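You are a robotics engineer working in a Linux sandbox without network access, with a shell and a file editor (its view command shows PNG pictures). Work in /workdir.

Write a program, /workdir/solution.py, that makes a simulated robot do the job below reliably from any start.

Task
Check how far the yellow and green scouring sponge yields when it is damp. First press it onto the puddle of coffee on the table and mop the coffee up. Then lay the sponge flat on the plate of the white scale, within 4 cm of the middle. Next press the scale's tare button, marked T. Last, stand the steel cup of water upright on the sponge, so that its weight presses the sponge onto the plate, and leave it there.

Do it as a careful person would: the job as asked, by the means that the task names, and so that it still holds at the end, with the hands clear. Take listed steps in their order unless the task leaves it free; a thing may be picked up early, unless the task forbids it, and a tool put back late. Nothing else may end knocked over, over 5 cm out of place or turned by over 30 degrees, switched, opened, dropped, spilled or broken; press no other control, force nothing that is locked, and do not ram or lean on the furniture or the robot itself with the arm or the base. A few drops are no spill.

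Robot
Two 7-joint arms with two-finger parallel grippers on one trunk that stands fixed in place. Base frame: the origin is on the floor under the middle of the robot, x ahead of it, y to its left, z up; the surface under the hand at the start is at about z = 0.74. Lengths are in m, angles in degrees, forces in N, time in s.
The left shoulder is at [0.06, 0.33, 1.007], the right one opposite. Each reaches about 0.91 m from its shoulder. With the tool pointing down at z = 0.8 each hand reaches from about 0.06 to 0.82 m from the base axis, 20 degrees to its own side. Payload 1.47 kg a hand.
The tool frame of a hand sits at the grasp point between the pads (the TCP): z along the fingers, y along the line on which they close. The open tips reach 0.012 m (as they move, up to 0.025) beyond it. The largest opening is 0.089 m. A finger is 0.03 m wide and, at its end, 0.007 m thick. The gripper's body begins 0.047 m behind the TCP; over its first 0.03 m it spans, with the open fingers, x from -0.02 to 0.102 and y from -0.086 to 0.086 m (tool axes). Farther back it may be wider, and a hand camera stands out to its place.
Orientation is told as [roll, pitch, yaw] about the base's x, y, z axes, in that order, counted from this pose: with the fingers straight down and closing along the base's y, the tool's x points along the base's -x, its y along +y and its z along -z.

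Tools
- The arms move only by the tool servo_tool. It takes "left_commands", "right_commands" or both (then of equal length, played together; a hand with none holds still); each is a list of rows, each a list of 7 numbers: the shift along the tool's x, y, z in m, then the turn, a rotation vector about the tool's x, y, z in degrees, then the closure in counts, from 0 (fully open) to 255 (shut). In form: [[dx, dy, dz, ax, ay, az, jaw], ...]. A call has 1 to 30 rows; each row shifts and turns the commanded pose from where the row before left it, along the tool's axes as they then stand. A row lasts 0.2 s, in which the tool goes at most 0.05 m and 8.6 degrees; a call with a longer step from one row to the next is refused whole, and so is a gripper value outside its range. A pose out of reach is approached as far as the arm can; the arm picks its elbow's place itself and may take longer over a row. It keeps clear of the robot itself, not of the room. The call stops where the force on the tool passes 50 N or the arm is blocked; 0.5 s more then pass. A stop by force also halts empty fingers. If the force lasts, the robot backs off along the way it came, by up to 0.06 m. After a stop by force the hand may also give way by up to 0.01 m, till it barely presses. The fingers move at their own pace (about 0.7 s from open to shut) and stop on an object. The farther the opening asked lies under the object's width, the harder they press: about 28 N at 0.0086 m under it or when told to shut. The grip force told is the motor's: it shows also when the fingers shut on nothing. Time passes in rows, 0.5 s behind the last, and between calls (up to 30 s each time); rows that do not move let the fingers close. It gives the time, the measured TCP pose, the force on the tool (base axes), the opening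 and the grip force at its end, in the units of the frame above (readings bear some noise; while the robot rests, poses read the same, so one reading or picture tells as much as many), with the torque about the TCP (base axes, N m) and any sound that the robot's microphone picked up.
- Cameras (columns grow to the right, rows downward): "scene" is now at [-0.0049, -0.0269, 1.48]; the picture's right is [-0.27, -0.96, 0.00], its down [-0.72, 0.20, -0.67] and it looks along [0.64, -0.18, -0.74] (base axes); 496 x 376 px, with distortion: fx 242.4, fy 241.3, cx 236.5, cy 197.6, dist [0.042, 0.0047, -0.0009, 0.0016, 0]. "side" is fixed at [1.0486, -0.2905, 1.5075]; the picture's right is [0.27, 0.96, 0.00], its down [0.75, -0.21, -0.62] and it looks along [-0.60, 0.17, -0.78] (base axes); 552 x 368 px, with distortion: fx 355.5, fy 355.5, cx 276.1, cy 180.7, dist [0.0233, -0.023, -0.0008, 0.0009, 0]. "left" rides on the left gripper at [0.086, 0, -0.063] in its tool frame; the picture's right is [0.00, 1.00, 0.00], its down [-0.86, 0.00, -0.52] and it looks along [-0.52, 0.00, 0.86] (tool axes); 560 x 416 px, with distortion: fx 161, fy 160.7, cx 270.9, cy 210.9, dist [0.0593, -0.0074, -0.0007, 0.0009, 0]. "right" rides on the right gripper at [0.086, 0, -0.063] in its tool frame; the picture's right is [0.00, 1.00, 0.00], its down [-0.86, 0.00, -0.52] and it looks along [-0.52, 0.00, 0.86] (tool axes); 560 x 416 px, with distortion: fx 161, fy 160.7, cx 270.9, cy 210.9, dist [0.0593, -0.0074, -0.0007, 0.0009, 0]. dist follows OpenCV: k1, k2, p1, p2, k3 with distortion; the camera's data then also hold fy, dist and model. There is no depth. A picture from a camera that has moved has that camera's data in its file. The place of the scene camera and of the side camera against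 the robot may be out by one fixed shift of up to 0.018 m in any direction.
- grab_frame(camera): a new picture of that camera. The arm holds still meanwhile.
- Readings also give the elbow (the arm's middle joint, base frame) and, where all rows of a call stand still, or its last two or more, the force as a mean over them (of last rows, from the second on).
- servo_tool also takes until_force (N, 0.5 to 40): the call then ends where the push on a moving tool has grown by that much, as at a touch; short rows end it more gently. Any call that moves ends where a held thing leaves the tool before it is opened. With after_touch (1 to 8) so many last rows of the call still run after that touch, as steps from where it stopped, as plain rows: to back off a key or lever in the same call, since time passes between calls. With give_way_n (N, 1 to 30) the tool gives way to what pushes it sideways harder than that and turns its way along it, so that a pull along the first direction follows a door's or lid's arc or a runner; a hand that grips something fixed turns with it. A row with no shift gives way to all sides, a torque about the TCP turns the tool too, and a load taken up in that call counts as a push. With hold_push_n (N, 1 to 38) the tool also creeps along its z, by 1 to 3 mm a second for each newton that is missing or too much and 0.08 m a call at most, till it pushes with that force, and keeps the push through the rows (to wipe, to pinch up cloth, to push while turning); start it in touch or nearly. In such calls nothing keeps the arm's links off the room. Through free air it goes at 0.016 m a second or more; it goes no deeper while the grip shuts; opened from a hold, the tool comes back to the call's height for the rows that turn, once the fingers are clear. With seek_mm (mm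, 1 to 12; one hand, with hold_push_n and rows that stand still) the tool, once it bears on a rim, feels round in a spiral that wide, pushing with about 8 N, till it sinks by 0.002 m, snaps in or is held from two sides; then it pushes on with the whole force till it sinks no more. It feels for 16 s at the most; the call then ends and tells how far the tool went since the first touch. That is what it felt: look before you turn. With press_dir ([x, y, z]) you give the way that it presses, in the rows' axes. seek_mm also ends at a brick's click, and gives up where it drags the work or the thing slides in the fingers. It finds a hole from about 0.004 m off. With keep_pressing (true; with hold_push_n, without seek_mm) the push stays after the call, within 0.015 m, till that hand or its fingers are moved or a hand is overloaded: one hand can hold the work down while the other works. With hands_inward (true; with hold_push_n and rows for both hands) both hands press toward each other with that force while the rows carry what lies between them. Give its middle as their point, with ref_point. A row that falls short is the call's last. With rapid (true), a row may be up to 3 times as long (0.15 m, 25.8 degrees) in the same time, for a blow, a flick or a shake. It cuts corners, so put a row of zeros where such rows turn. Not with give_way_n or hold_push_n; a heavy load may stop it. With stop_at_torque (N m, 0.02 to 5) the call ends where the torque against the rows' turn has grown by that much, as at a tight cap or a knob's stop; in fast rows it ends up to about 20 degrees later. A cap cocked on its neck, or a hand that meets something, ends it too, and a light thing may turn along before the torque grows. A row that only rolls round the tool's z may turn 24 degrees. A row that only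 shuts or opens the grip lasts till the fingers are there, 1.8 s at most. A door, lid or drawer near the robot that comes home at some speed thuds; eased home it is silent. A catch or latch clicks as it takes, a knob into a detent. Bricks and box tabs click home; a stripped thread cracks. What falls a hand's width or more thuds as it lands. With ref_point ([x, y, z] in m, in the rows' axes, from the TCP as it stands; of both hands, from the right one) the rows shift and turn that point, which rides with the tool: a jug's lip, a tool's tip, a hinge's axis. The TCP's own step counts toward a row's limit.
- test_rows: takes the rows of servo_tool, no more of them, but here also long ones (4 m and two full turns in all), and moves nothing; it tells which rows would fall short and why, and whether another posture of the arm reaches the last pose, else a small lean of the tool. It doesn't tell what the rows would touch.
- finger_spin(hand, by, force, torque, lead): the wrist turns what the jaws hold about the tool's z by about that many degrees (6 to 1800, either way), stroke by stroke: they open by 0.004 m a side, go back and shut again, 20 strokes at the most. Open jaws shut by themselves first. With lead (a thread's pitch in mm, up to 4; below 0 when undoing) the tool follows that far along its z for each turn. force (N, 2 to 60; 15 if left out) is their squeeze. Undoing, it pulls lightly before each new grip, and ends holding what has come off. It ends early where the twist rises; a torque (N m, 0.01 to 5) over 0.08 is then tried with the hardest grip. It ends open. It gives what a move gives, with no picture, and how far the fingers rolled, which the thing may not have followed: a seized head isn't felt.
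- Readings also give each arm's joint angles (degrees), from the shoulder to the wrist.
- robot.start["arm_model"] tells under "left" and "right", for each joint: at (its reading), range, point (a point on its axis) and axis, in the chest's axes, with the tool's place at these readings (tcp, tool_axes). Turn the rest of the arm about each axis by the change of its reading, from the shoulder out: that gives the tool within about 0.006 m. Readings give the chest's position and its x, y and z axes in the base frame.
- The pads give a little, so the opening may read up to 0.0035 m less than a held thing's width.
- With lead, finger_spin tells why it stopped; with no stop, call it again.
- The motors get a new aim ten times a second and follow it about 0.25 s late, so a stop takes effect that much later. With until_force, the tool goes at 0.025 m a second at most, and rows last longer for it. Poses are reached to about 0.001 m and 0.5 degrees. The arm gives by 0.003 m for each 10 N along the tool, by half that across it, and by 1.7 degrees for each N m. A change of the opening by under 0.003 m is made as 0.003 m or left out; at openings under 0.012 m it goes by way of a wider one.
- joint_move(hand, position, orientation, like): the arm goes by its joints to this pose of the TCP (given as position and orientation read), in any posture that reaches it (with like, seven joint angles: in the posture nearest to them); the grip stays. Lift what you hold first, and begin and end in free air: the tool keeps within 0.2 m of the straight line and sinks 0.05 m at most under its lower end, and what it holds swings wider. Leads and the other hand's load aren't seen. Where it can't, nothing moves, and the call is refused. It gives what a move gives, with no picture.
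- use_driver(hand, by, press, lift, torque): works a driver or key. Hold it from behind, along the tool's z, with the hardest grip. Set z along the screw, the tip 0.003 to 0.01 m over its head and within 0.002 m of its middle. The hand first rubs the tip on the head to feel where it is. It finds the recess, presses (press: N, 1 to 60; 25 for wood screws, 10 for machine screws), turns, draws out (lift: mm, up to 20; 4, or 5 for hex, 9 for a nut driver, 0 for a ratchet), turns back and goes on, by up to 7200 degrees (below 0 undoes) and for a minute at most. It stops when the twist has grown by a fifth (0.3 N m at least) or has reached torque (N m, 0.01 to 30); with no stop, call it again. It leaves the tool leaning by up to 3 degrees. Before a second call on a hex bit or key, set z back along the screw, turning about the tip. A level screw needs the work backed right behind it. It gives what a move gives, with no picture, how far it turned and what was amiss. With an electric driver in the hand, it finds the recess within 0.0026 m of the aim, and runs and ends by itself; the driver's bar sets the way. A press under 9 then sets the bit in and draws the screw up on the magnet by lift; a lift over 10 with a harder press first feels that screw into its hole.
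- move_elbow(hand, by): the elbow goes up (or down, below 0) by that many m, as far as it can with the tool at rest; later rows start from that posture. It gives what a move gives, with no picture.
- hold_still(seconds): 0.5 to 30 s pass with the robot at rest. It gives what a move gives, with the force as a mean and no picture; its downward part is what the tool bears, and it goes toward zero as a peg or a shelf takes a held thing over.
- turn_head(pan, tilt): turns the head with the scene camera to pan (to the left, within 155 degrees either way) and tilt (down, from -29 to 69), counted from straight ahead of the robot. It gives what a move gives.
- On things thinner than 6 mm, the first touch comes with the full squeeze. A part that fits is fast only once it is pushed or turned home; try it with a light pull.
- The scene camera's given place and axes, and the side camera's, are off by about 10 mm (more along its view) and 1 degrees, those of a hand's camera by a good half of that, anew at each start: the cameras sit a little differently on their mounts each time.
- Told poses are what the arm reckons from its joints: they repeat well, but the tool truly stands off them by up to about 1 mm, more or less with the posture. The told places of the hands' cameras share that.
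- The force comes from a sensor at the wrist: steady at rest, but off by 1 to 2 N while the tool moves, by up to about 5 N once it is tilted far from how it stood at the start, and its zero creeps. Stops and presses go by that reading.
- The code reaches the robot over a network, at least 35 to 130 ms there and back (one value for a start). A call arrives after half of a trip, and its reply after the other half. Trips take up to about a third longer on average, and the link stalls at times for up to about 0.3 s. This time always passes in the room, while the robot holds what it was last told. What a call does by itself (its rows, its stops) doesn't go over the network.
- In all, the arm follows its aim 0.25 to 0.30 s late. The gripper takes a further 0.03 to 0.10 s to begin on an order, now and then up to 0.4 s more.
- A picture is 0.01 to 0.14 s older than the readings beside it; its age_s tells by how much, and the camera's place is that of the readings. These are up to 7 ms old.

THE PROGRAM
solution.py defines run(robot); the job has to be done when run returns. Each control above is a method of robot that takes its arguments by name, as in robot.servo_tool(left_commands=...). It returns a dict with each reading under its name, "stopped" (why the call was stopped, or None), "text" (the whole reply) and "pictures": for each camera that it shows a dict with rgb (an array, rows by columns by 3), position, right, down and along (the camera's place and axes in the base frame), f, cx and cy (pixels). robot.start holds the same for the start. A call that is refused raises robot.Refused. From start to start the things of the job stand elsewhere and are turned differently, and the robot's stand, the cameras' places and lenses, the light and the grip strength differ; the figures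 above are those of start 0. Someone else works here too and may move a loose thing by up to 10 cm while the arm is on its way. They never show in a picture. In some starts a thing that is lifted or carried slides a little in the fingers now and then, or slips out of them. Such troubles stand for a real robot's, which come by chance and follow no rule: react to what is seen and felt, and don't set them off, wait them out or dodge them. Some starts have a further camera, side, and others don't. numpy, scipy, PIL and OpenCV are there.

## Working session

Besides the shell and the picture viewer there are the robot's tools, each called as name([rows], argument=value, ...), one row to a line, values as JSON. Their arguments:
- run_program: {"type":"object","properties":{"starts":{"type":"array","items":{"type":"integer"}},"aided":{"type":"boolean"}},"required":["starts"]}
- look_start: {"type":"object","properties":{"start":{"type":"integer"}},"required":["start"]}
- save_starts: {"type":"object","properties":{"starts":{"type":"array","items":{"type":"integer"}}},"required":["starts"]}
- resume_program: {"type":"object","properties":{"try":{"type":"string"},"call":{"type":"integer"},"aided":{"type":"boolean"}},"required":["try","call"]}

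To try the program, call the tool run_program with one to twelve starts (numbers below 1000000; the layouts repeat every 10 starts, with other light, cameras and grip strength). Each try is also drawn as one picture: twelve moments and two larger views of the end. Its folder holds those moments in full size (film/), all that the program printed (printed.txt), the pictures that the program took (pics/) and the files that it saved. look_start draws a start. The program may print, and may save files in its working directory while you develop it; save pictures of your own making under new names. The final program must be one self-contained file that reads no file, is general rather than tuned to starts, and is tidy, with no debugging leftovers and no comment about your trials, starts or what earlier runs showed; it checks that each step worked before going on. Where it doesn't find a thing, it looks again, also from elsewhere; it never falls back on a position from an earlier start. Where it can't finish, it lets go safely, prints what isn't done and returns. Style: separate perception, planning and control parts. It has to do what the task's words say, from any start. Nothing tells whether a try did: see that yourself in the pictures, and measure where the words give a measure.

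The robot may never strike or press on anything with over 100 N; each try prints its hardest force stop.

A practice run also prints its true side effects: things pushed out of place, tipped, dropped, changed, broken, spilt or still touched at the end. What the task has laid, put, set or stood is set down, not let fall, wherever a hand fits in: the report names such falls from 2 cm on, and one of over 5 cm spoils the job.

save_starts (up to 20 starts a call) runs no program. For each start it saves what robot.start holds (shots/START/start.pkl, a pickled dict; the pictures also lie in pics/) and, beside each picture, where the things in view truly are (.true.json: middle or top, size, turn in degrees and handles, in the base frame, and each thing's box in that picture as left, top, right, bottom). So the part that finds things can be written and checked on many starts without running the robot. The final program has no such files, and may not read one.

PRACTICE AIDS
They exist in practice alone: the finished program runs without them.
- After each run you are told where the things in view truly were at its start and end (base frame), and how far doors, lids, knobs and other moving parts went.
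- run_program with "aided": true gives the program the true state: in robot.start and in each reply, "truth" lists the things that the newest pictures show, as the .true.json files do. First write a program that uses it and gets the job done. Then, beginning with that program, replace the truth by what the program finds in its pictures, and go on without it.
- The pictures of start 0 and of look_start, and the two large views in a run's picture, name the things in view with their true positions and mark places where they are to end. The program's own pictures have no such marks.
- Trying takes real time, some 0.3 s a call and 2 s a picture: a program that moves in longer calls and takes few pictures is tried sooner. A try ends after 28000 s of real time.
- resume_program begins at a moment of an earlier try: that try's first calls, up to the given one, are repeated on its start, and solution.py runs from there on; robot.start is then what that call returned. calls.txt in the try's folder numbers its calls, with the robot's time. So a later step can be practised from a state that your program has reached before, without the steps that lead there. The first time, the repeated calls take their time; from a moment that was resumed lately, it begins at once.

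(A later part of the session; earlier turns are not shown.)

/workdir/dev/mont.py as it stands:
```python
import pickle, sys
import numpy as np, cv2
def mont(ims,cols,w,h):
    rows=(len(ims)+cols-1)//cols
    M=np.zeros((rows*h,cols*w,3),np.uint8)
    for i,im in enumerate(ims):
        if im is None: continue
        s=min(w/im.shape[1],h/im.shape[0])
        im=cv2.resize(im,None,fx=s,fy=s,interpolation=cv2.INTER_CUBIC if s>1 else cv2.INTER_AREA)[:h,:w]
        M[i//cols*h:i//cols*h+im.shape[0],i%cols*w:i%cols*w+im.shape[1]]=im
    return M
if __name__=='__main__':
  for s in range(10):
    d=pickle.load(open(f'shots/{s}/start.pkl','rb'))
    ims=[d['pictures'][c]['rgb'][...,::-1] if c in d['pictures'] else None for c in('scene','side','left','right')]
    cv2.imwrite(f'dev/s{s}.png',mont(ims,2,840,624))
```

```bash
cd /workdir; ls; ls parts dev runs; wc -l parts/* dev/*.py; cat parts/a_head.py parts/b_geom.py parts/c_cam.py
```

```text
dev
parts
pics
runs
shots
solution.py
start0
dev:
base.py
cal.py
e1.py
e2.py
e3.py
e4.py
e5.py
k1.py
k2.py
load.py
m2.py
mont.py
mounts.pkl
ov.py
s0.png
s1.png
s2.png
s3.png
s4.png
s5.png
s6.png
s7.png
s8.png
s9.png
scenes.png
sides.png
summ.py
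t1.py
t2.py
v.png
view.py

parts:
a_head.py
b_geom.py
c_cam.py
d_see.py

runs:
002_start2
003_start2
004_start0
005_start0
006_start10
007_start0
007_start1
007_start15
007_start17
007_start2
007_start3
007_start4
007_start5
007_start6
007_start7
007_start8
007_start9
   28 parts/a_head.py
   50 parts/b_geom.py
  140 parts/c_cam.py
  301 parts/d_see.py
   81 dev/base.py
   49 dev/cal.py
   19 dev/e1.py
   25 dev/e2.py
   60 dev/e3.py
   32 dev/e4.py
   21 dev/e5.py
   23 dev/k1.py
   16 dev/k2.py
   21 dev/load.py
    8 dev/m2.py
   16 dev/mont.py
   34 dev/ov.py
   11 dev/summ.py
   19 dev/t1.py
   19 dev/t2.py
   11 dev/view.py
  984 total
"""Mop up the coffee with the sponge, lay the sponge on the scale, tare, and stand the cup on it.

Perception measures the things in pictures, mostly those of the hand cameras. Planning plays
paths on a model of the arm and picks those that keep clear of the room. Control carries them
out, and checks each step by sight or feel before the next one begins.
"""
from dataclasses import dataclass

import cv2
import numpy as np
from scipy.optimize import least_squares
from scipy.spatial.transform import Rotation

# ======================================================================================
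# Sizes of the things and of the gripper (m)
# ======================================================================================
SPONGE_LENGTH, SPONGE_WIDTH, SPONGE_HEIGHT = 0.096, 0.065, 0.032
SCALE_LENGTH, SCALE_WIDTH, SCALE_HEIGHT = 0.22, 0.17, 0.018
PLATE_SETBACK, PANEL_SETBACK = 0.018, -0.086    # from the scale's middle, away from its display
BUTTON_ASIDE, BUTTON_RADIUS, BUTTON_HEIGHT = -0.055, 0.009, 0.003
CUP_RADIUS, CUP_HEIGHT = 0.036, 0.078
TRAY_RIM_HEIGHT = 0.055
KETTLE_HEIGHT = 0.22                            # of its lid's edge over the table
ROUGH_TABLE_HEIGHT = 0.74

FULL_OPENING = 0.089
UP = np.array([0.0, 0.0, 1.0])
FINGERS_DOWN = np.diag([-1.0, 1.0, -1.0])


# ======================================================================================
# Geometry
# ======================================================================================
def unit(degrees):
    """The level unit vector with this heading."""
    return np.array([np.cos(np.radians(degrees)), np.sin(np.radians(degrees)), 0.0])


def heading_of(vector):
    return float(np.degrees(np.arctan2(vector[1], vector[0])))


def wrap(degrees, period=360.0):
    return (degrees + period / 2) % period - period / 2


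def at_height(point, z):
    return np.array([point[0], point[1], z], float)


def level_distance(a, b):
    return float(np.hypot(a[0] - b[0], a[1] - b[1]))


def turn_about(axis, degrees):
    return Rotation.from_euler(axis, degrees, degrees=True).as_matrix()


def leaning(heading, lean):
    """Tool axes with the fingers leaning from straight down toward `heading`, the camera on top."""
    return turn_about("z", heading) @ turn_about("y", -lean) @ turn_about("z", 180) @ FINGERS_DOWN


def axes_from_reading(orientation):
    return turn_about("xyz", orientation) @ FINGERS_DOWN


def reading_from_axes(axes):
    return Rotation.from_matrix(axes @ FINGERS_DOWN).as_euler("xyz", degrees=True)


def box_corners(xs, ys, zs):
    return np.array([(x, y, z) for x in xs for y in ys for z in zs], float)


def finger_reach(opening):
    """How far the finger tips stand beyond the TCP at this opening."""
    return 0.025 - 0.013 * (opening / FULL_OPENING) ** 2


# ======================================================================================
# Perception: pictures
# ======================================================================================
class View:
    """A picture with its camera. `mount` corrects the told pose: shift and turn in camera axes."""

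    def __init__(self, picture, mount=None, hand=None):
        self.rgb = np.ascontiguousarray(picture["rgb"])
        self.lens = np.array([[picture["f"], 0, picture["cx"]],
                              [0, picture.get("fy", picture["f"]), picture["cy"]],
                              [0, 0, 1]], float)
        self.dist = np.array(picture.get("dist", np.zeros(5)), float)
        self.told_position = np.array(picture["position"], float)
        told_axes = np.array([picture["right"], picture["down"], picture["along"]], float).T
        self.told_axes = Rotation.from_matrix(told_axes).as_matrix()
        self.hand = hand
        self.set_mount(np.zeros(6) if mount is None else mount)

    def pose_with(self, mount):
        return (self.told_position + self.told_axes @ mount[:3],
                self.told_axes @ Rotation.from_rotvec(mount[3:]).as_matrix())

    def set_mount(self, mount):
        self.position, self.axes = self.pose_with(mount)
        self.open = np.full(self.rgb.shape[:2], 255, np.uint8)
        if self.hand is not None:
            self._mask_gripper(*self.hand)

    def _mask_gripper(self, position, axes, opening):
        half, tip = opening / 2, finger_reach(opening)
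        parts = [box_corners((-0.02, 0.03), (-0.06, 0.06), (-0.055, -0.046))]
        for side in (1, -1):
            finger = box_corners((-0.016, 0.016), (side * (half - 0.002), side * (half + 0.011)),
                                 (tip - 0.05, tip + 0.002))
            knuckle = box_corners((-0.018, 0.02), (side * (half - 0.003), side * (half + 0.027)),
                                  (tip - 0.055, tip - 0.037))
            root = box_corners((-0.018, 0.022), (side * 0.02, side * (half + 0.045)), (-0.062, -0.05))
            parts += [finger, np.vstack([knuckle, root])]
        for part in parts:
            self.hide(position + part @ axes.T)

    def hide(self, points):
        """Blank out the convex body with these corners."""
        pixels, _ = self.project(points)
        cv2.fillConvexPoly(self.open, cv2.convexHull(np.round(pixels).astype(np.int32)), 0)

    def project(self, points):
        """Pixels of base-frame points, and which of them lie in front of the lens."""
        local = (np.asarray(points, float) - self.position) @ self.axes
        depth = local[..., 2]
        x, y = (local[..., i] / np.maximum(depth, 1e-3) for i in (0, 1))
        ahead = (depth > 1e-3) & (x * x + y * y < 5.0)
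        r2 = np.minimum(x * x + y * y, 5.0)
        k1, k2, p1, p2, k3 = self.dist
        radial = 1 + r2 * (k1 + r2 * (k2 + r2 * k3))
        u = x * radial + 2 * p1 * x * y + p2 * (r2 + 2 * x * x)
        v = y * radial + p1 * (r2 + 2 * y * y) + 2 * p2 * x * y
        pixels = np.stack([u * self.lens[0, 0] + self.lens[0, 2], v * self.lens[1, 1] + self.lens[1, 2]], -1)
        return np.clip(pixels, -4000, 4000), ahead

    def directions(self, pixels):
        """Camera-frame directions, at depth 1, of these pixels."""
        flat = cv2.undistortPointsIter(np.reshape(pixels, (-1, 1, 2)).astype(float), self.lens, self.dist,
                                       None, None, (3, 30, 1e-7)).reshape(-1, 2)
        return np.c_[flat, np.ones(len(flat))]

    def sample(self, points):
        """Colours at a 2-D array of base-frame points, and which of these are in plain view."""
        pixels, ahead = self.project(points)
        pixels = pixels.astype(np.float32)
        colours = cv2.remap(self.rgb, pixels, None, cv2.INTER_LINEAR, borderMode=cv2.BORDER_REPLICATE)
        seen = ahead & (cv2.remap(self.open, pixels, None, cv2.INTER_NEAREST) > 0)
        return colours.astype(np.float32), seen


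class Chart:
    """A level grid over which pictures are laid flat: rows run along `heading`, columns to its left."""

    def __init__(self, centre, length, width, step, heading=0.0):
        self.centre, self.step, self.heading = np.array(centre, float), step, heading
        self.middle = np.array([round(length / 2 / step), round(width / 2 / step)])
        self.shape = tuple(2 * self.middle + 1)
        self.points = self.point(*np.indices(self.shape))

    def point(self, row, column):
        ahead = (np.asarray(row)[..., None] - self.middle[0]) * self.step
        left = (np.asarray(column)[..., None] - self.middle[1]) * self.step
        return self.centre + ahead * unit(self.heading) + left * unit(self.heading + 90)

    def cell(self, points):
        offset = np.asarray(points) - self.centre
        return np.stack([offset @ unit(self.heading), offset @ unit(self.heading + 90)], -1) / self.step + self.middle

    def picture(self, views):
        """Colours and visibility of the cells; the median over several views drops glare and tall things."""
        colours, seen = map(np.array, zip(*(view.sample(self.points) for view in views)))
        if len(views) == 1:
            return colours[0], seen[0]
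        count = seen.sum(0)
        ranked = np.sort(np.where(seen[..., None], colours, 255.0), axis=0)
        rank = np.maximum(count - 1, 0) // 2
        return np.take_along_axis(ranked, rank[None, ..., None], 0)[0], count > 0


def calibrate_mount(views):
    """How a hand camera truly sits, from features matched between pictures taken at several poses."""
    sift, matcher = cv2.SIFT_create(contrastThreshold=0.015, enable_precise_upscale=True), cv2.BFMatcher()
    features = []
    for view in views:
        keys, descriptors = sift.detectAndCompute(cv2.cvtColor(view.rgb, cv2.COLOR_RGB2GRAY), view.open)
        features.append((np.array([key.pt for key in keys]), descriptors))
    pairs = []
    for i, (pixels_i, descriptors_i) in enumerate(features):
        for j, (pixels_j, descriptors_j) in enumerate(features[:i]):
            if min(len(pixels_i), len(pixels_j)) < 2:
                continue
            matches = [(a.queryIdx, a.trainIdx) for a, b in matcher.knnMatch(descriptors_i, descriptors_j, k=2)
                       if a.distance < 0.75 * b.distance
                       and np.linalg.norm(pixels_i[a.queryIdx] - pixels_j[a.trainIdx]) > 4]
            if matches:
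                in_i, in_j = np.array(matches).T
                pairs.append((i, j, views[i].directions(pixels_i[in_i]), views[j].directions(pixels_j[in_j])))
    if not pairs:
        return None

    def epipolar_pixels(mount):
        poses, errors = [view.pose_with(mount) for view in views], []
        for i, j, a, b in pairs:
            essential = poses[i][1].T @ np.cross(np.eye(3), poses[j][0] - poses[i][0]) @ poses[j][1]
            line_a, line_b = b @ essential.T, a @ essential
            errors.append((a * line_a).sum(1) / np.sqrt((line_a[:, :2] ** 2 + line_b[:, :2] ** 2).sum(1) + 1e-12))
        return np.concatenate(errors) * views[0].lens[0, 0]

    mount, spread = np.zeros(6), np.array([0.01] * 3 + [0.02] * 3)
    for tolerance in (2.0, 0.7, 0.3):
        mount = least_squares(lambda m: np.r_[epipolar_pixels(m) / tolerance, m / spread], mount,
                              loss="cauchy", x_scale=spread).x
    return mount if (np.abs(epipolar_pixels(mount)) < 1).sum() >= 60 else None
```

```bash
cd /workdir; cat parts/d_see.py
```

```text
# ======================================================================================
# Perception: outlines
# ======================================================================================
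def lightness(colours):
    """Log of the blue channel, in which white and steel stand out from wood and wicker."""
    return np.log(colours[..., 2] + 12.0)


def greenness(colours):
    return np.log(colours[..., 1] + 8.0) - np.log(colours[..., 0] + 8.0)


def yellowness(colours):
    return 2 * np.log(colours[..., 1] + 8.0) - np.log(colours[..., 0] + 8.0) - np.log(colours[..., 2] + 8.0)


def blurred(image, sigma):
    return cv2.GaussianBlur(image.astype(np.float32), (0, 0), sigma)


class Outline:
    """A level rounded rectangle, as points with outward normals; a circle if the corners meet."""

    def __init__(self, length, width, corner, count=72):
        angles = np.linspace(0, 2 * np.pi, 360, endpoint=False) + np.pi / 360
        normals = np.c_[np.cos(angles), np.sin(angles)]
        ring = np.sign(normals) * (np.array([length, width]) / 2 - corner) + corner * normals
        run = np.r_[0, np.cumsum(np.linalg.norm(np.diff(ring, axis=0, append=ring[:1]), axis=1))]
        at = np.linspace(0, run[-1], count, endpoint=False)
        self.points, self.normals = (
            np.c_[[np.interp(at, run[:-1], column, period=run[-1]) for column in table.T]].T
            for table in (ring, normals))
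        self.radius = float(np.linalg.norm(ring, axis=1).max())
        self.round = length == width == 2 * corner

    def placed(self, centre, heading):
        axes = np.array([unit(heading), unit(heading + 90)])
        return centre + self.points @ axes, self.normals @ axes

    def search(self, views, chart, channel, softness, signed=True):
        """The best place and heading on the chart, and how well the edges agree there (0 to 1)."""
        fields, weight = np.zeros((len(views), 2, *chart.shape), np.float32), np.zeros(chart.shape, np.float32)
        for field, view in zip(fields, views):
            colours, seen = view.sample(chart.points)
            seen = cv2.erode(seen.astype(np.uint8), np.ones((5, 5), np.uint8))
            slopes = np.array(np.gradient(blurred(channel(colours), 1.0)))
            field[:] = -slopes * seen / (np.hypot(*slopes) + softness)
            weight += seen
        if not signed:
            fields = np.stack([fields[:, 0] ** 2 - fields[:, 1] ** 2, 2 * fields[:, 0] * fields[:, 1]], 1)
        field = fields.sum(0)
        half = int(self.radius / chart.step) + 2
        best = (-1.0, None, None)
        for turn in (0,) if self.round else range(-90, 90, 3):
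            points, normals = self.placed(np.zeros(3), turn)
            down, across = normals[:, 0], normals[:, 1]
            votes = (down, across) if signed else (down ** 2 - across ** 2, 2 * down * across)
            cells = tuple(np.round(points[:, :2] / chart.step).astype(int).T + half)
            sums = []
            for image, values in zip((*field, weight), (*votes, np.ones(len(points)))):
                kernel = np.zeros((2 * half + 1,) * 2, np.float32)
                np.add.at(kernel, cells, values / len(points))
                sums.append(cv2.filter2D(image, -1, kernel, borderType=cv2.BORDER_CONSTANT))
            score = (sums[0] + sums[1]) / np.maximum(sums[2], 0.6 * len(views))
            if score.max() > best[0]:
                best = (float(score.max()), chart.point(*np.unravel_index(score.argmax(), chart.shape)),
                        chart.heading + turn)
        return best

    def _edges(self, view, centre, heading, channel, reach, signed):
        """Where the picture has its edge across each point of the outline."""
        points, normals = self.placed(centre, heading)
        offsets = np.linspace(-1.5 * reach, 1.5 * reach, 49)
        colours, seen = view.sample(points[:, None] + offsets[:, None] * normals[:, None])
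        profile = cv2.GaussianBlur(channel(colours), (9, 3), sigmaX=2.0, sigmaY=0.8)
        fall = -np.gradient(profile, axis=1)[:, 8:-8]
        fall = fall if signed else np.abs(fall)
        peak = fall.argmax(1)
        found = seen[:, 8:-8].all(1) & (peak > 0) & (peak < fall.shape[1] - 1) & (fall.max(1) > 0.004)
        return found, points + offsets[8:-8][peak, None] * normals

    def fit(self, views, centre, heading, channel, reaches, height_slack, signed=True):
        """Refine place, height and heading on the edges; also the share of the outline that fits."""
        expected_z, share = centre[2], 0.0
        for reach in reaches:
            index, edges, eyes = [], [], []
            for view in views:
                found, points = self._edges(view, centre, heading, channel, reach, signed)
                index += list(np.flatnonzero(found))
                edges += list(points[found])
                eyes += [view.position] * int(found.sum())
            if len(index) < 12:
                return centre, heading, 0.0
            eyes = np.array(eyes)
            rays = np.array(edges) - eyes

            def gaps(pose):
                points, normals = self.placed(pose[:3], 0.0 if self.round else pose[3] * 500)
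                hits = eyes + rays * ((pose[2] - eyes[:, 2]) / rays[:, 2])[:, None]
                return ((hits - points[index]) * normals[index]).sum(1)

            pose = least_squares(lambda p: np.r_[gaps(p) / 0.001, (p[2] - expected_z) / height_slack],
                                 np.r_[centre, heading / 500], loss="cauchy", x_scale=0.001).x
            centre, heading = pose[:3], heading if self.round else pose[3] * 500
            share = float((np.abs(gaps(pose)) < 0.0018).sum() / (len(self.points) * len(views)))
        return centre, heading, share


SCALE_OUTLINE = Outline(SCALE_LENGTH, SCALE_WIDTH, 0.02, 120)
BUTTON_OUTLINE = Outline(2 * BUTTON_RADIUS, 2 * BUTTON_RADIUS, BUTTON_RADIUS, 24)
SPONGE_OUTLINE = Outline(SPONGE_LENGTH, SPONGE_WIDTH, 0.007)
RIM_OUTLINE = Outline(2 * CUP_RADIUS, 2 * CUP_RADIUS, CUP_RADIUS)


# ======================================================================================
# Perception: the things
# ======================================================================================
@dataclass
class Scale:
    top: np.ndarray
    heading: float      # from the display toward the plate

    def point(self, back, left=0.0):
        return self.top + back * unit(self.heading) + left * unit(self.heading + 90)

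    @property
    def plate(self):
        return self.point(PLATE_SETBACK)

    @property
    def display(self):
        return self.point(PANEL_SETBACK)

    @property
    def button(self):
        return self.point(PANEL_SETBACK, BUTTON_ASIDE) + BUTTON_HEIGHT * UP


@dataclass
class Sponge:
    top: np.ndarray
    heading: float      # of its long side


def find_scale(views, near, span, height_slack=0.001, heading=None):
    """The white scale within `span` of `near`; its button tells the ends apart unless `heading` does."""
    score, top, turn = SCALE_OUTLINE.search(views, Chart(near, 2 * span + 0.3, 2 * span + 0.3, 0.004), lightness, 0.06)
    if score < 0.35:
        return None
    top, turn, share = SCALE_OUTLINE.fit(views, top, turn, lightness, (0.016, 0.008, 0.005), height_slack)
    if share < 0.25:
        return None
    if heading is not None:
        return Scale(top, heading + wrap(turn - heading, 180))
    ends = [Scale(top, wrap(turn + flip)) for flip in (0, 180)]
    shades = []
    for scale in ends:
        colours, seen = Chart(scale.display, 0.02, 0.13, 0.002, scale.heading).picture(views)
        shades.append(lightness(colours)[seen].mean() if seen.mean() > 0.3 else np.nan)
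    return ends[int(np.argmin(shades))] if abs(shades[0] - shades[1]) > 0.04 else None


def find_button(view, scale):
    """The middle of the top of the dark round tare button."""
    def darkness(colours):
        return -lightness(colours)

    score, centre, _ = BUTTON_OUTLINE.search([view], Chart(scale.button, 0.05, 0.05, 0.001), darkness, 0.03)
    if score < 0.4:
        return None
    centre, _, share = BUTTON_OUTLINE.fit([view], centre, 0.0, darkness, (0.003,), 0.0002)
    return centre if share > 0.6 else None


def count_digits(view, scale):
    """How many digits the display shows, from the width of its centred text; None if unreadable."""
    chart = Chart(scale.display, 0.012, 0.056, 0.0005, scale.heading)
    colours, seen = chart.picture([view])
    if not seen.all():
        return None
    shade = blurred(np.log(colours[..., 1] + 8.0), 1.0)
    ground = cv2.morphologyEx(shade, cv2.MORPH_CLOSE, np.ones((25, 25), np.uint8), borderType=cv2.BORDER_REPLICATE)
    ink = (ground - shade).max(0)
    if ink.max() < 0.25:
        return None
    marks = (np.flatnonzero(ink > 0.4 * ink.max()) - chart.middle[1]) * chart.step
    if abs(marks[0] + marks[-1]) > 0.008:
        return None
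    return int(np.searchsorted([0.022, 0.0355, 0.0455], marks[-1] - marks[0]))


def find_sponge(views, near, span, height_slack=0.001):
    """The sponge lying flat within `span` of `near`, a point at about the height of its top."""
    chart = Chart(near, 2 * span + 0.13, 2 * span + 0.13, 0.002)
    colours, seen = chart.picture(views)
    hue, saturation, _ = cv2.split(cv2.cvtColor(blurred(colours, 1.0) / 255, cv2.COLOR_RGB2HSV))
    for lowest, highest, channel in ((105, 185, greenness), (44, 75, yellowness)):
        mask = seen & (hue > lowest) & (hue < highest) & (saturation > 0.3)
        mask = cv2.morphologyEx(mask.astype(np.uint8), cv2.MORPH_OPEN, np.ones((5, 5), np.uint8))
        found = []
        for contour in cv2.findContours(mask, cv2.RETR_EXTERNAL, cv2.CHAIN_APPROX_SIMPLE)[0]:
            if not 0.45 < cv2.contourArea(contour) * chart.step ** 2 / (SPONGE_LENGTH * SPONGE_WIDTH) < 1.7:
                continue
            column, row = cv2.minAreaRect(contour)[0]
            score, top, heading = SPONGE_OUTLINE.search(
                views, Chart(chart.point(row, column), 0.17, 0.17, 0.002), channel, 0.03)
            top, heading, share = SPONGE_OUTLINE.fit(views, top, heading, channel, (0.008, 0.004), height_slack)
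            if score > 0.35 and share > 0.3:
                found.append((score + share, Sponge(top, heading)))
        if found:
            return max(found, key=lambda entry: entry[0])[1]
    return None


def find_cup(views, near, span, on_dark=True):
    """The middle of the steel cup's rim within `span` of `near`, a point at about the rim's height."""
    best = (0.0, None)
    for rise in (-0.008, 0.0, 0.008):
        chart = Chart(near + rise * UP, 2 * span + 0.09, 2 * span + 0.09, 0.002 if span > 0.05 else 0.001)
        score, rim, _ = RIM_OUTLINE.search(views, chart, lightness, 20 * chart.step, on_dark)
        best = max(best, (score, rim), key=lambda entry: entry[0])
    if best[0] < (0.3 if on_dark else 0.15):
        return None
    rim, _, share = RIM_OUTLINE.fit(views, best[1], 0.0, lightness, (0.005, 0.003), 0.005, on_dark)
    return rim if share > 0.3 else None


def find_coffee(views, near, span, known=None):
    """Points of the table that are under coffee, or None where the place isn't in view.

    Coffee is darker and redder than the wood round it. The puddle is the largest such patch that
    has bare wood on most sides; given `known`, its points, every patch near these counts.
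    """
    chart = Chart(near, 2 * span, 2 * span, 0.002)
    colours, seen = chart.picture(views)
    colours = blurred(colours, 0.8) + 4
    red, green, blue = np.log(colours).transpose(2, 0, 1)
    wooden = seen & (red - green > 0.15) & (red - green < 0.6) & (green > blue) & (green > np.log(55))
    if wooden.sum() < 200:
        return None
    wood_green, wood_tint = np.median(green[wooden]), np.median((red - green)[wooden])
    wet = seen & (green < wood_green - 0.35) & (red - green > wood_tint + 0.1) & (red - green < wood_tint + 0.7)
    wet = cv2.morphologyEx(wet.astype(np.uint8), cv2.MORPH_OPEN, np.ones((2, 2), np.uint8))
    if known is not None:
        was_wet = np.zeros(chart.shape, np.uint8)
        was_wet[tuple(np.clip(np.round(chart.cell(known)).astype(int), 0, np.array(chart.shape) - 1).T)] = 1
        if seen[was_wet > 0].mean() < 0.98:
            return None
        return chart.points[(wet > 0) & (cv2.dilate(was_wet, np.ones((11, 11), np.uint8)) > 0)]
    bare = seen & (green > wood_green - 0.3) & (red - green < wood_tint + 0.15)
    count, labels, stats, _ = cv2.connectedComponentsWithStats(wet)
    for label in sorted(range(1, count), key=lambda i: -stats[i, cv2.CC_STAT_AREA]):
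        patch = (labels == label).astype(np.uint8)
        ring = cv2.dilate(patch, np.ones((15, 15), np.uint8)) > cv2.dilate(patch, np.ones((7, 7), np.uint8))
        if 0.0004 < patch.sum() * chart.step ** 2 < 0.03 and (bare & wooden)[ring].mean() > 0.55:
            return chart.points[patch > 0]
    return None


def find_kettle(views, near, span):
    """Spheres (x, y, z, radius) round the white kettle, the tall thing in the arm's way; `near` is on the table."""
    def shade(view, points):
        colours, seen = view.sample(points)
        return np.where(seen, lightness(colours), np.nan)

    def radius_at(height):
        return 0.082 - 0.1 * height

    chart = Chart(near, 2 * span, 2 * span, 0.005)
    total, count = np.zeros(chart.shape), np.zeros(chart.shape)
    for view in views:
        toward = (view.position - chart.points) * [1, 1, 0]
        toward /= np.linalg.norm(toward, axis=-1, keepdims=True) + 1e-9
        aside = np.cross(UP, toward)
        for height in (0.07, 0.11, 0.15):
            axis, radius = chart.points + height * UP, radius_at(height)
            wall = shade(view, axis + radius * (0.8 * toward + 0.6 * aside))
            for side in (1, -1):
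                flank = shade(view, axis + radius * (0.65 * toward + 0.76 * side * aside))
                beyond = shade(view, axis + (radius + 0.015) * side * aside)
                lid = shade(view, chart.points + KETTLE_HEIGHT * UP + 0.04 * (0.7 * toward + 0.7 * side * aside))
                for contrast in (flank - beyond, wall - lid):
                    total += np.nan_to_num(np.clip(contrast, -1.0, 1.0))
                    count += np.isfinite(contrast)
    score = blurred(total / np.maximum(count, 6 * len(views)), 1.0)
    if score.max() < 0.45:
        return np.zeros((0, 4))
    foot = chart.point(*np.unravel_index(score.argmax(), chart.shape))
    spheres = [(*(foot + height * UP), radius_at(height) + 0.008) for height in (0.04, 0.08, 0.12, 0.16, 0.188)]
    spheres += [(*(foot + 0.045 * unit(turn) + (KETTLE_HEIGHT - 0.008) * UP), 0.025) for turn in range(0, 360, 40)]

    turns = np.arange(0, 360, 10)
    bow = [(0.085, 0.205), (0.105, 0.2), (0.12, 0.18), (0.123, 0.15), (0.12, 0.12)]
    handles = np.array([[foot + out * unit(turn) + height * UP for out, height in bow] for turn in turns])
    shades = np.concatenate([shade(view, handles) for view in views], 1)
    black = np.where(np.isnan(shades), 0.5, shades < np.log(95)).mean(1)
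    for handle in handles[black >= black.max() - 0.08]:
        spheres += [(*point, 0.022) for point in handle]
    return np.array(spheres)
```

```bash
cd /workdir; cat dev/base.py dev/load.py dev/t2.py dev/view.py
```

```text
import numpy as np, cv2, pickle, json
from scipy.spatial.transform import Rotation as Rot
R0=np.diag([-1.,1.,-1.])
def rot_from_rpy(o): return Rot.from_euler('xyz',o,degrees=True).as_matrix()@R0
def rpy_from_rot(R): return Rot.from_matrix(R@R0).as_euler('xyz',degrees=True)
def leaning(heading,lean,cam_up=True):
    R=Rot.from_euler('z',heading,degrees=True).as_matrix()@Rot.from_euler('y',-lean,degrees=True).as_matrix()@R0
    return R@np.diag([-1.,-1.,1.]) if cam_up else R
class Kin:
    def __init__(s,m,chest):
        s.at=np.radians(m['at']); s.range=np.radians(m['range'])
        s.point=np.array(m['point'])+chest; s.axis=np.array(m['axis'],float); s.axis/=np.linalg.norm(s.axis,axis=1,keepdims=True)
        s.tcp=np.array(m['tcp'])+chest; s.R=Rot.from_matrix(np.array(m['tool_axes']).T).as_matrix()
        s.K=[np.cross(np.eye(3),a) for a in s.axis]
    def fk(s,q):
        q=np.atleast_2d(q); n=len(q)
        R=np.tile(np.eye(3),(n,1,1)); t=np.zeros((n,3)); P=[];A=[]
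        for j in range(7):
            p=R@s.point[j]+t; P.append(p); A.append(R@s.axis[j])
            d=(q[:,j]-s.at[j])[:,None,None]; K=s.K[j]
            R=R@(np.eye(3)+np.sin(d)*K+(1-np.cos(d))*(K@K))
            t=p-R@s.point[j]
        return R@s.tcp+t,R@s.R,np.stack(P,1),np.stack(A,1)
    def ik(s,p,R,q,it=40):
        q=np.array(np.atleast_2d(q),float)
        for i in range(it):
            tp,tR,P,A=s.fk(q)
            e=np.concatenate([p-tp,0.25*Rot.from_matrix(R@tR.transpose(0,2,1)).as_rotvec()],1)
            J=np.concatenate([np.cross(A,tp[:,None]-P),0.25*A],2).transpose(0,2,1)
            dq=(J.transpose(0,2,1)@np.linalg.solve(J@J.transpose(0,2,1)+1e-4*np.eye(6),e[...,None]))[...,0]
            dq*=np.minimum(1,0.3/(np.abs(dq).max(1,keepdims=True)+1e-9))
            q=np.clip(q+dq,s.range[:,0],s.range[:,1])
        return q,np.linalg.norm(e,axis=1)
class Hand:
    def __init__(s,robot,side,log):
        s.robot=robot; s.side=side; s.last=robot.start; s.jaw=0; s.log=log
    @property
    def p(s): return np.array(s.last[s.side+'_position'])
    @property
    def R(s): return rot_from_rpy(s.last[s.side+'_orientation'])
    @property
    def q(s): return np.radians(s.last[s.side+'_joint angles'])
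    def rows(s,poses,step=0.04,turn=7.5,jaw=None):
        p,R=s.p,s.R; rows=[]
        jaw=s.jaw if jaw is None else jaw
        for p1,R1 in poses:
            p1=np.array(p1,float); R1=R if R1 is None else R1
            rv=Rot.from_matrix(R.T@R1).as_rotvec()
            n=max(1,int(np.ceil(max(np.linalg.norm(p1-p)/step,np.degrees(np.linalg.norm(rv))/turn))))
            dR=Rot.from_rotvec(rv/n).as_matrix(); d=(p1-p)/n
            for i in range(n):
                rows.append([*map(float,R.T@d),*map(float,np.degrees(rv/n)),jaw]); R=R@dR
            p=p1
        return rows
    def note(s,r,tag=''):
        s.last=r; k=s.side
        print(tag,'t',r['time'],'p',r[k+'_position'],'o',r[k+'_orientation'],'F',r[k+'_wrist_force'],'w',r[k+'_width'],'g',r[k+'_gripper_force'],'q',r[k+'_joint angles'],'stop',r['stopped'],list(r.get('pictures',{})))
        return r
    def play(s,rows,tag='',**kw):
        for i in range(0,len(rows),30):
            r=s.note(s.robot.servo_tool(**{s.side+'_commands':rows[i:i+30]},**kw),tag)
            if r['stopped']: break
        s.jaw=rows[-1][6]
        return r
    def go(s,p,R=None,tag='',step=0.04,turn=7.5,**kw): return s.play(s.rows([(p,R)],step,turn),tag,**kw)
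    def grip(s,jaw,tag='grip'): return s.play([[0,0,0,0,0,0,jaw]],tag)
    def shot(s,name,cam=None):
        cam=cam or s.side
        r=s.robot.grab_frame(camera=cam)
        d=dict(r); d['pictures']={cam:dict(r['pictures'][cam])}
        pickle.dump(d,open(name+'.pkl','wb'))
        return r
def truth(r,name):
    for t in r.get('truth',[]):
        if t['name']==name: return t
def jm(h,p,R,like=None,tag='jm'):
    K=Kin(h.robot.start['arm_model'][h.side],np.array(h.robot.start['chest position']))
    if like is None: like=np.degrees(h.q)
    q,e=K.ik(np.array(p),R,np.radians(like),80)
    print('want',np.degrees(q[0]).round(1),e)
    return h.note(h.robot.joint_move(hand=h.side,position=list(map(float,p)),orientation=list(map(float,rpy_from_rot(R))),like=list(map(float,np.degrees(q[0])))),tag)
import glob,pickle,sys,time,os
for f in sorted(glob.glob('/workdir/parts/*.py')): exec(compile(open(f).read(),f,'exec'))
from mont import mont
np.set_printoptions(precision=3,suppress=True,linewidth=170)
def truth(r,name):
    for t in r.get('truth',[]):
        if t['name']==name: return t
def mkview(d,mount=None,side='right'):
    r=d['read']; return View(d['pic'],mount,(np.array(r[side+'_position']),axes_from_reading(r[side+'_orientation']),r[side+'_width']))
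def surveys():
    cache='/workdir/dev/mounts.pkl'; C=pickle.load(open(cache,'rb')) if os.path.exists(cache) else {}
    for f in sorted(glob.glob('/workdir/runs/*/survey.pkl')):
        D=pickle.load(open(f,'rb')); V=[mkview(d) for d in D]
        if f not in C: C[f]=calibrate_mount(V); pickle.dump(C,open(cache,'wb'))
        for v in V: v.set_mount(C[f])
        T={t['name']:t for d in D for t in d['truth']}
        yield f.split('/')[-2],V,T
def show(rgb,seen=None):
    im=np.clip(rgb,0,255).astype(np.uint8)[...,::-1].copy()
    if seen is not None: im[~seen]=(im[~seen]*0.6+np.array([0,0,100])).astype(np.uint8)
    return im
from load import *
import warnings
for n,V,T in surveys():
    t=time.time(); V5=V[:5]
    pan=np.array(T['packing scale pan']['top'])
    sc=find_scale(V5,np.array([0.7,-0.1,0.765]),0.3,0.02); tz=sc.top[2]-SCALE_HEIGHT
    s=f"{n[4:]:8s} scale {(sc.plate-pan)*1000} {sc.heading:.1f}"
    for i in (5,7):
        s1=find_scale([V[i]],sc.top,0.1,heading=sc.heading)
        b=find_button(V[i],s1 or sc)
        s+=f" |{s1 and ((s1.plate-pan)*1000).round(1)} b {None if b is None else ((b-T['packing scale tare button']['handles'][0])*1000).round(1)} d {count_digits(V[i],s1 or sc)}"
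    print(s)
    sp=find_sponge(V5,np.array([0.65,-0.1,tz+SPONGE_HEIGHT]),0.4); k=np.array(T['sponge']['corners']); e=max([k[1]-k[0],k[2]-k[1]],key=lambda v:np.hypot(*v[:2]))
    cup=find_cup(V5,np.array([0.7,-0.1,tz+0.082]),0.4); tc=at_height(T['steel cup']['centre'],0.826)
    c1=find_cup([V[4]],cup,0.1)
    w=find_coffee(V5,np.array([0.65,-0.1,tz]),0.4)
    K=find_kettle(V5,np.array([0.7,-0.1,tz]),0.45)
    print('     sponge',sp and ((sp.top-at_height(T['sponge']['centre'],0.772))*1000).round(1),sp and round(wrap(sp.heading-heading_of(e),180),1),'cup',((cup-tc)*1000).round(1),((c1-tc)*1000).round(1),'wet',len(w),w.mean(0)[:2],
      'kettle',((K[0,:2]-T['kettle base']['centre'][:2])*1000).round(),[round(heading_of(p[:3]-K[0,:3])) for p in K[14::5]],round(time.time()-t,1))
import sys,pickle,cv2,numpy as np
from mont import mont
# usage: view.py out cols w h files...
out,cols,w,h=sys.argv[1],*map(int,sys.argv[2:5]); ims=[]
for f in sys.argv[5:]:
    crop=None
    if '@' in f: f,crop=f.split('@'); crop=list(map(int,crop.split(',')))
    im=list(pickle.load(open(f,'rb'))['pictures'].values())[0]['rgb'][...,::-1] if f.endswith('pkl') else cv2.imread(f)
    if crop: im=im[crop[1]:crop[3],crop[0]:crop[2]]
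    ims.append(np.ascontiguousarray(im))
cv2.imwrite(out,mont(ims,cols,w,h))
```

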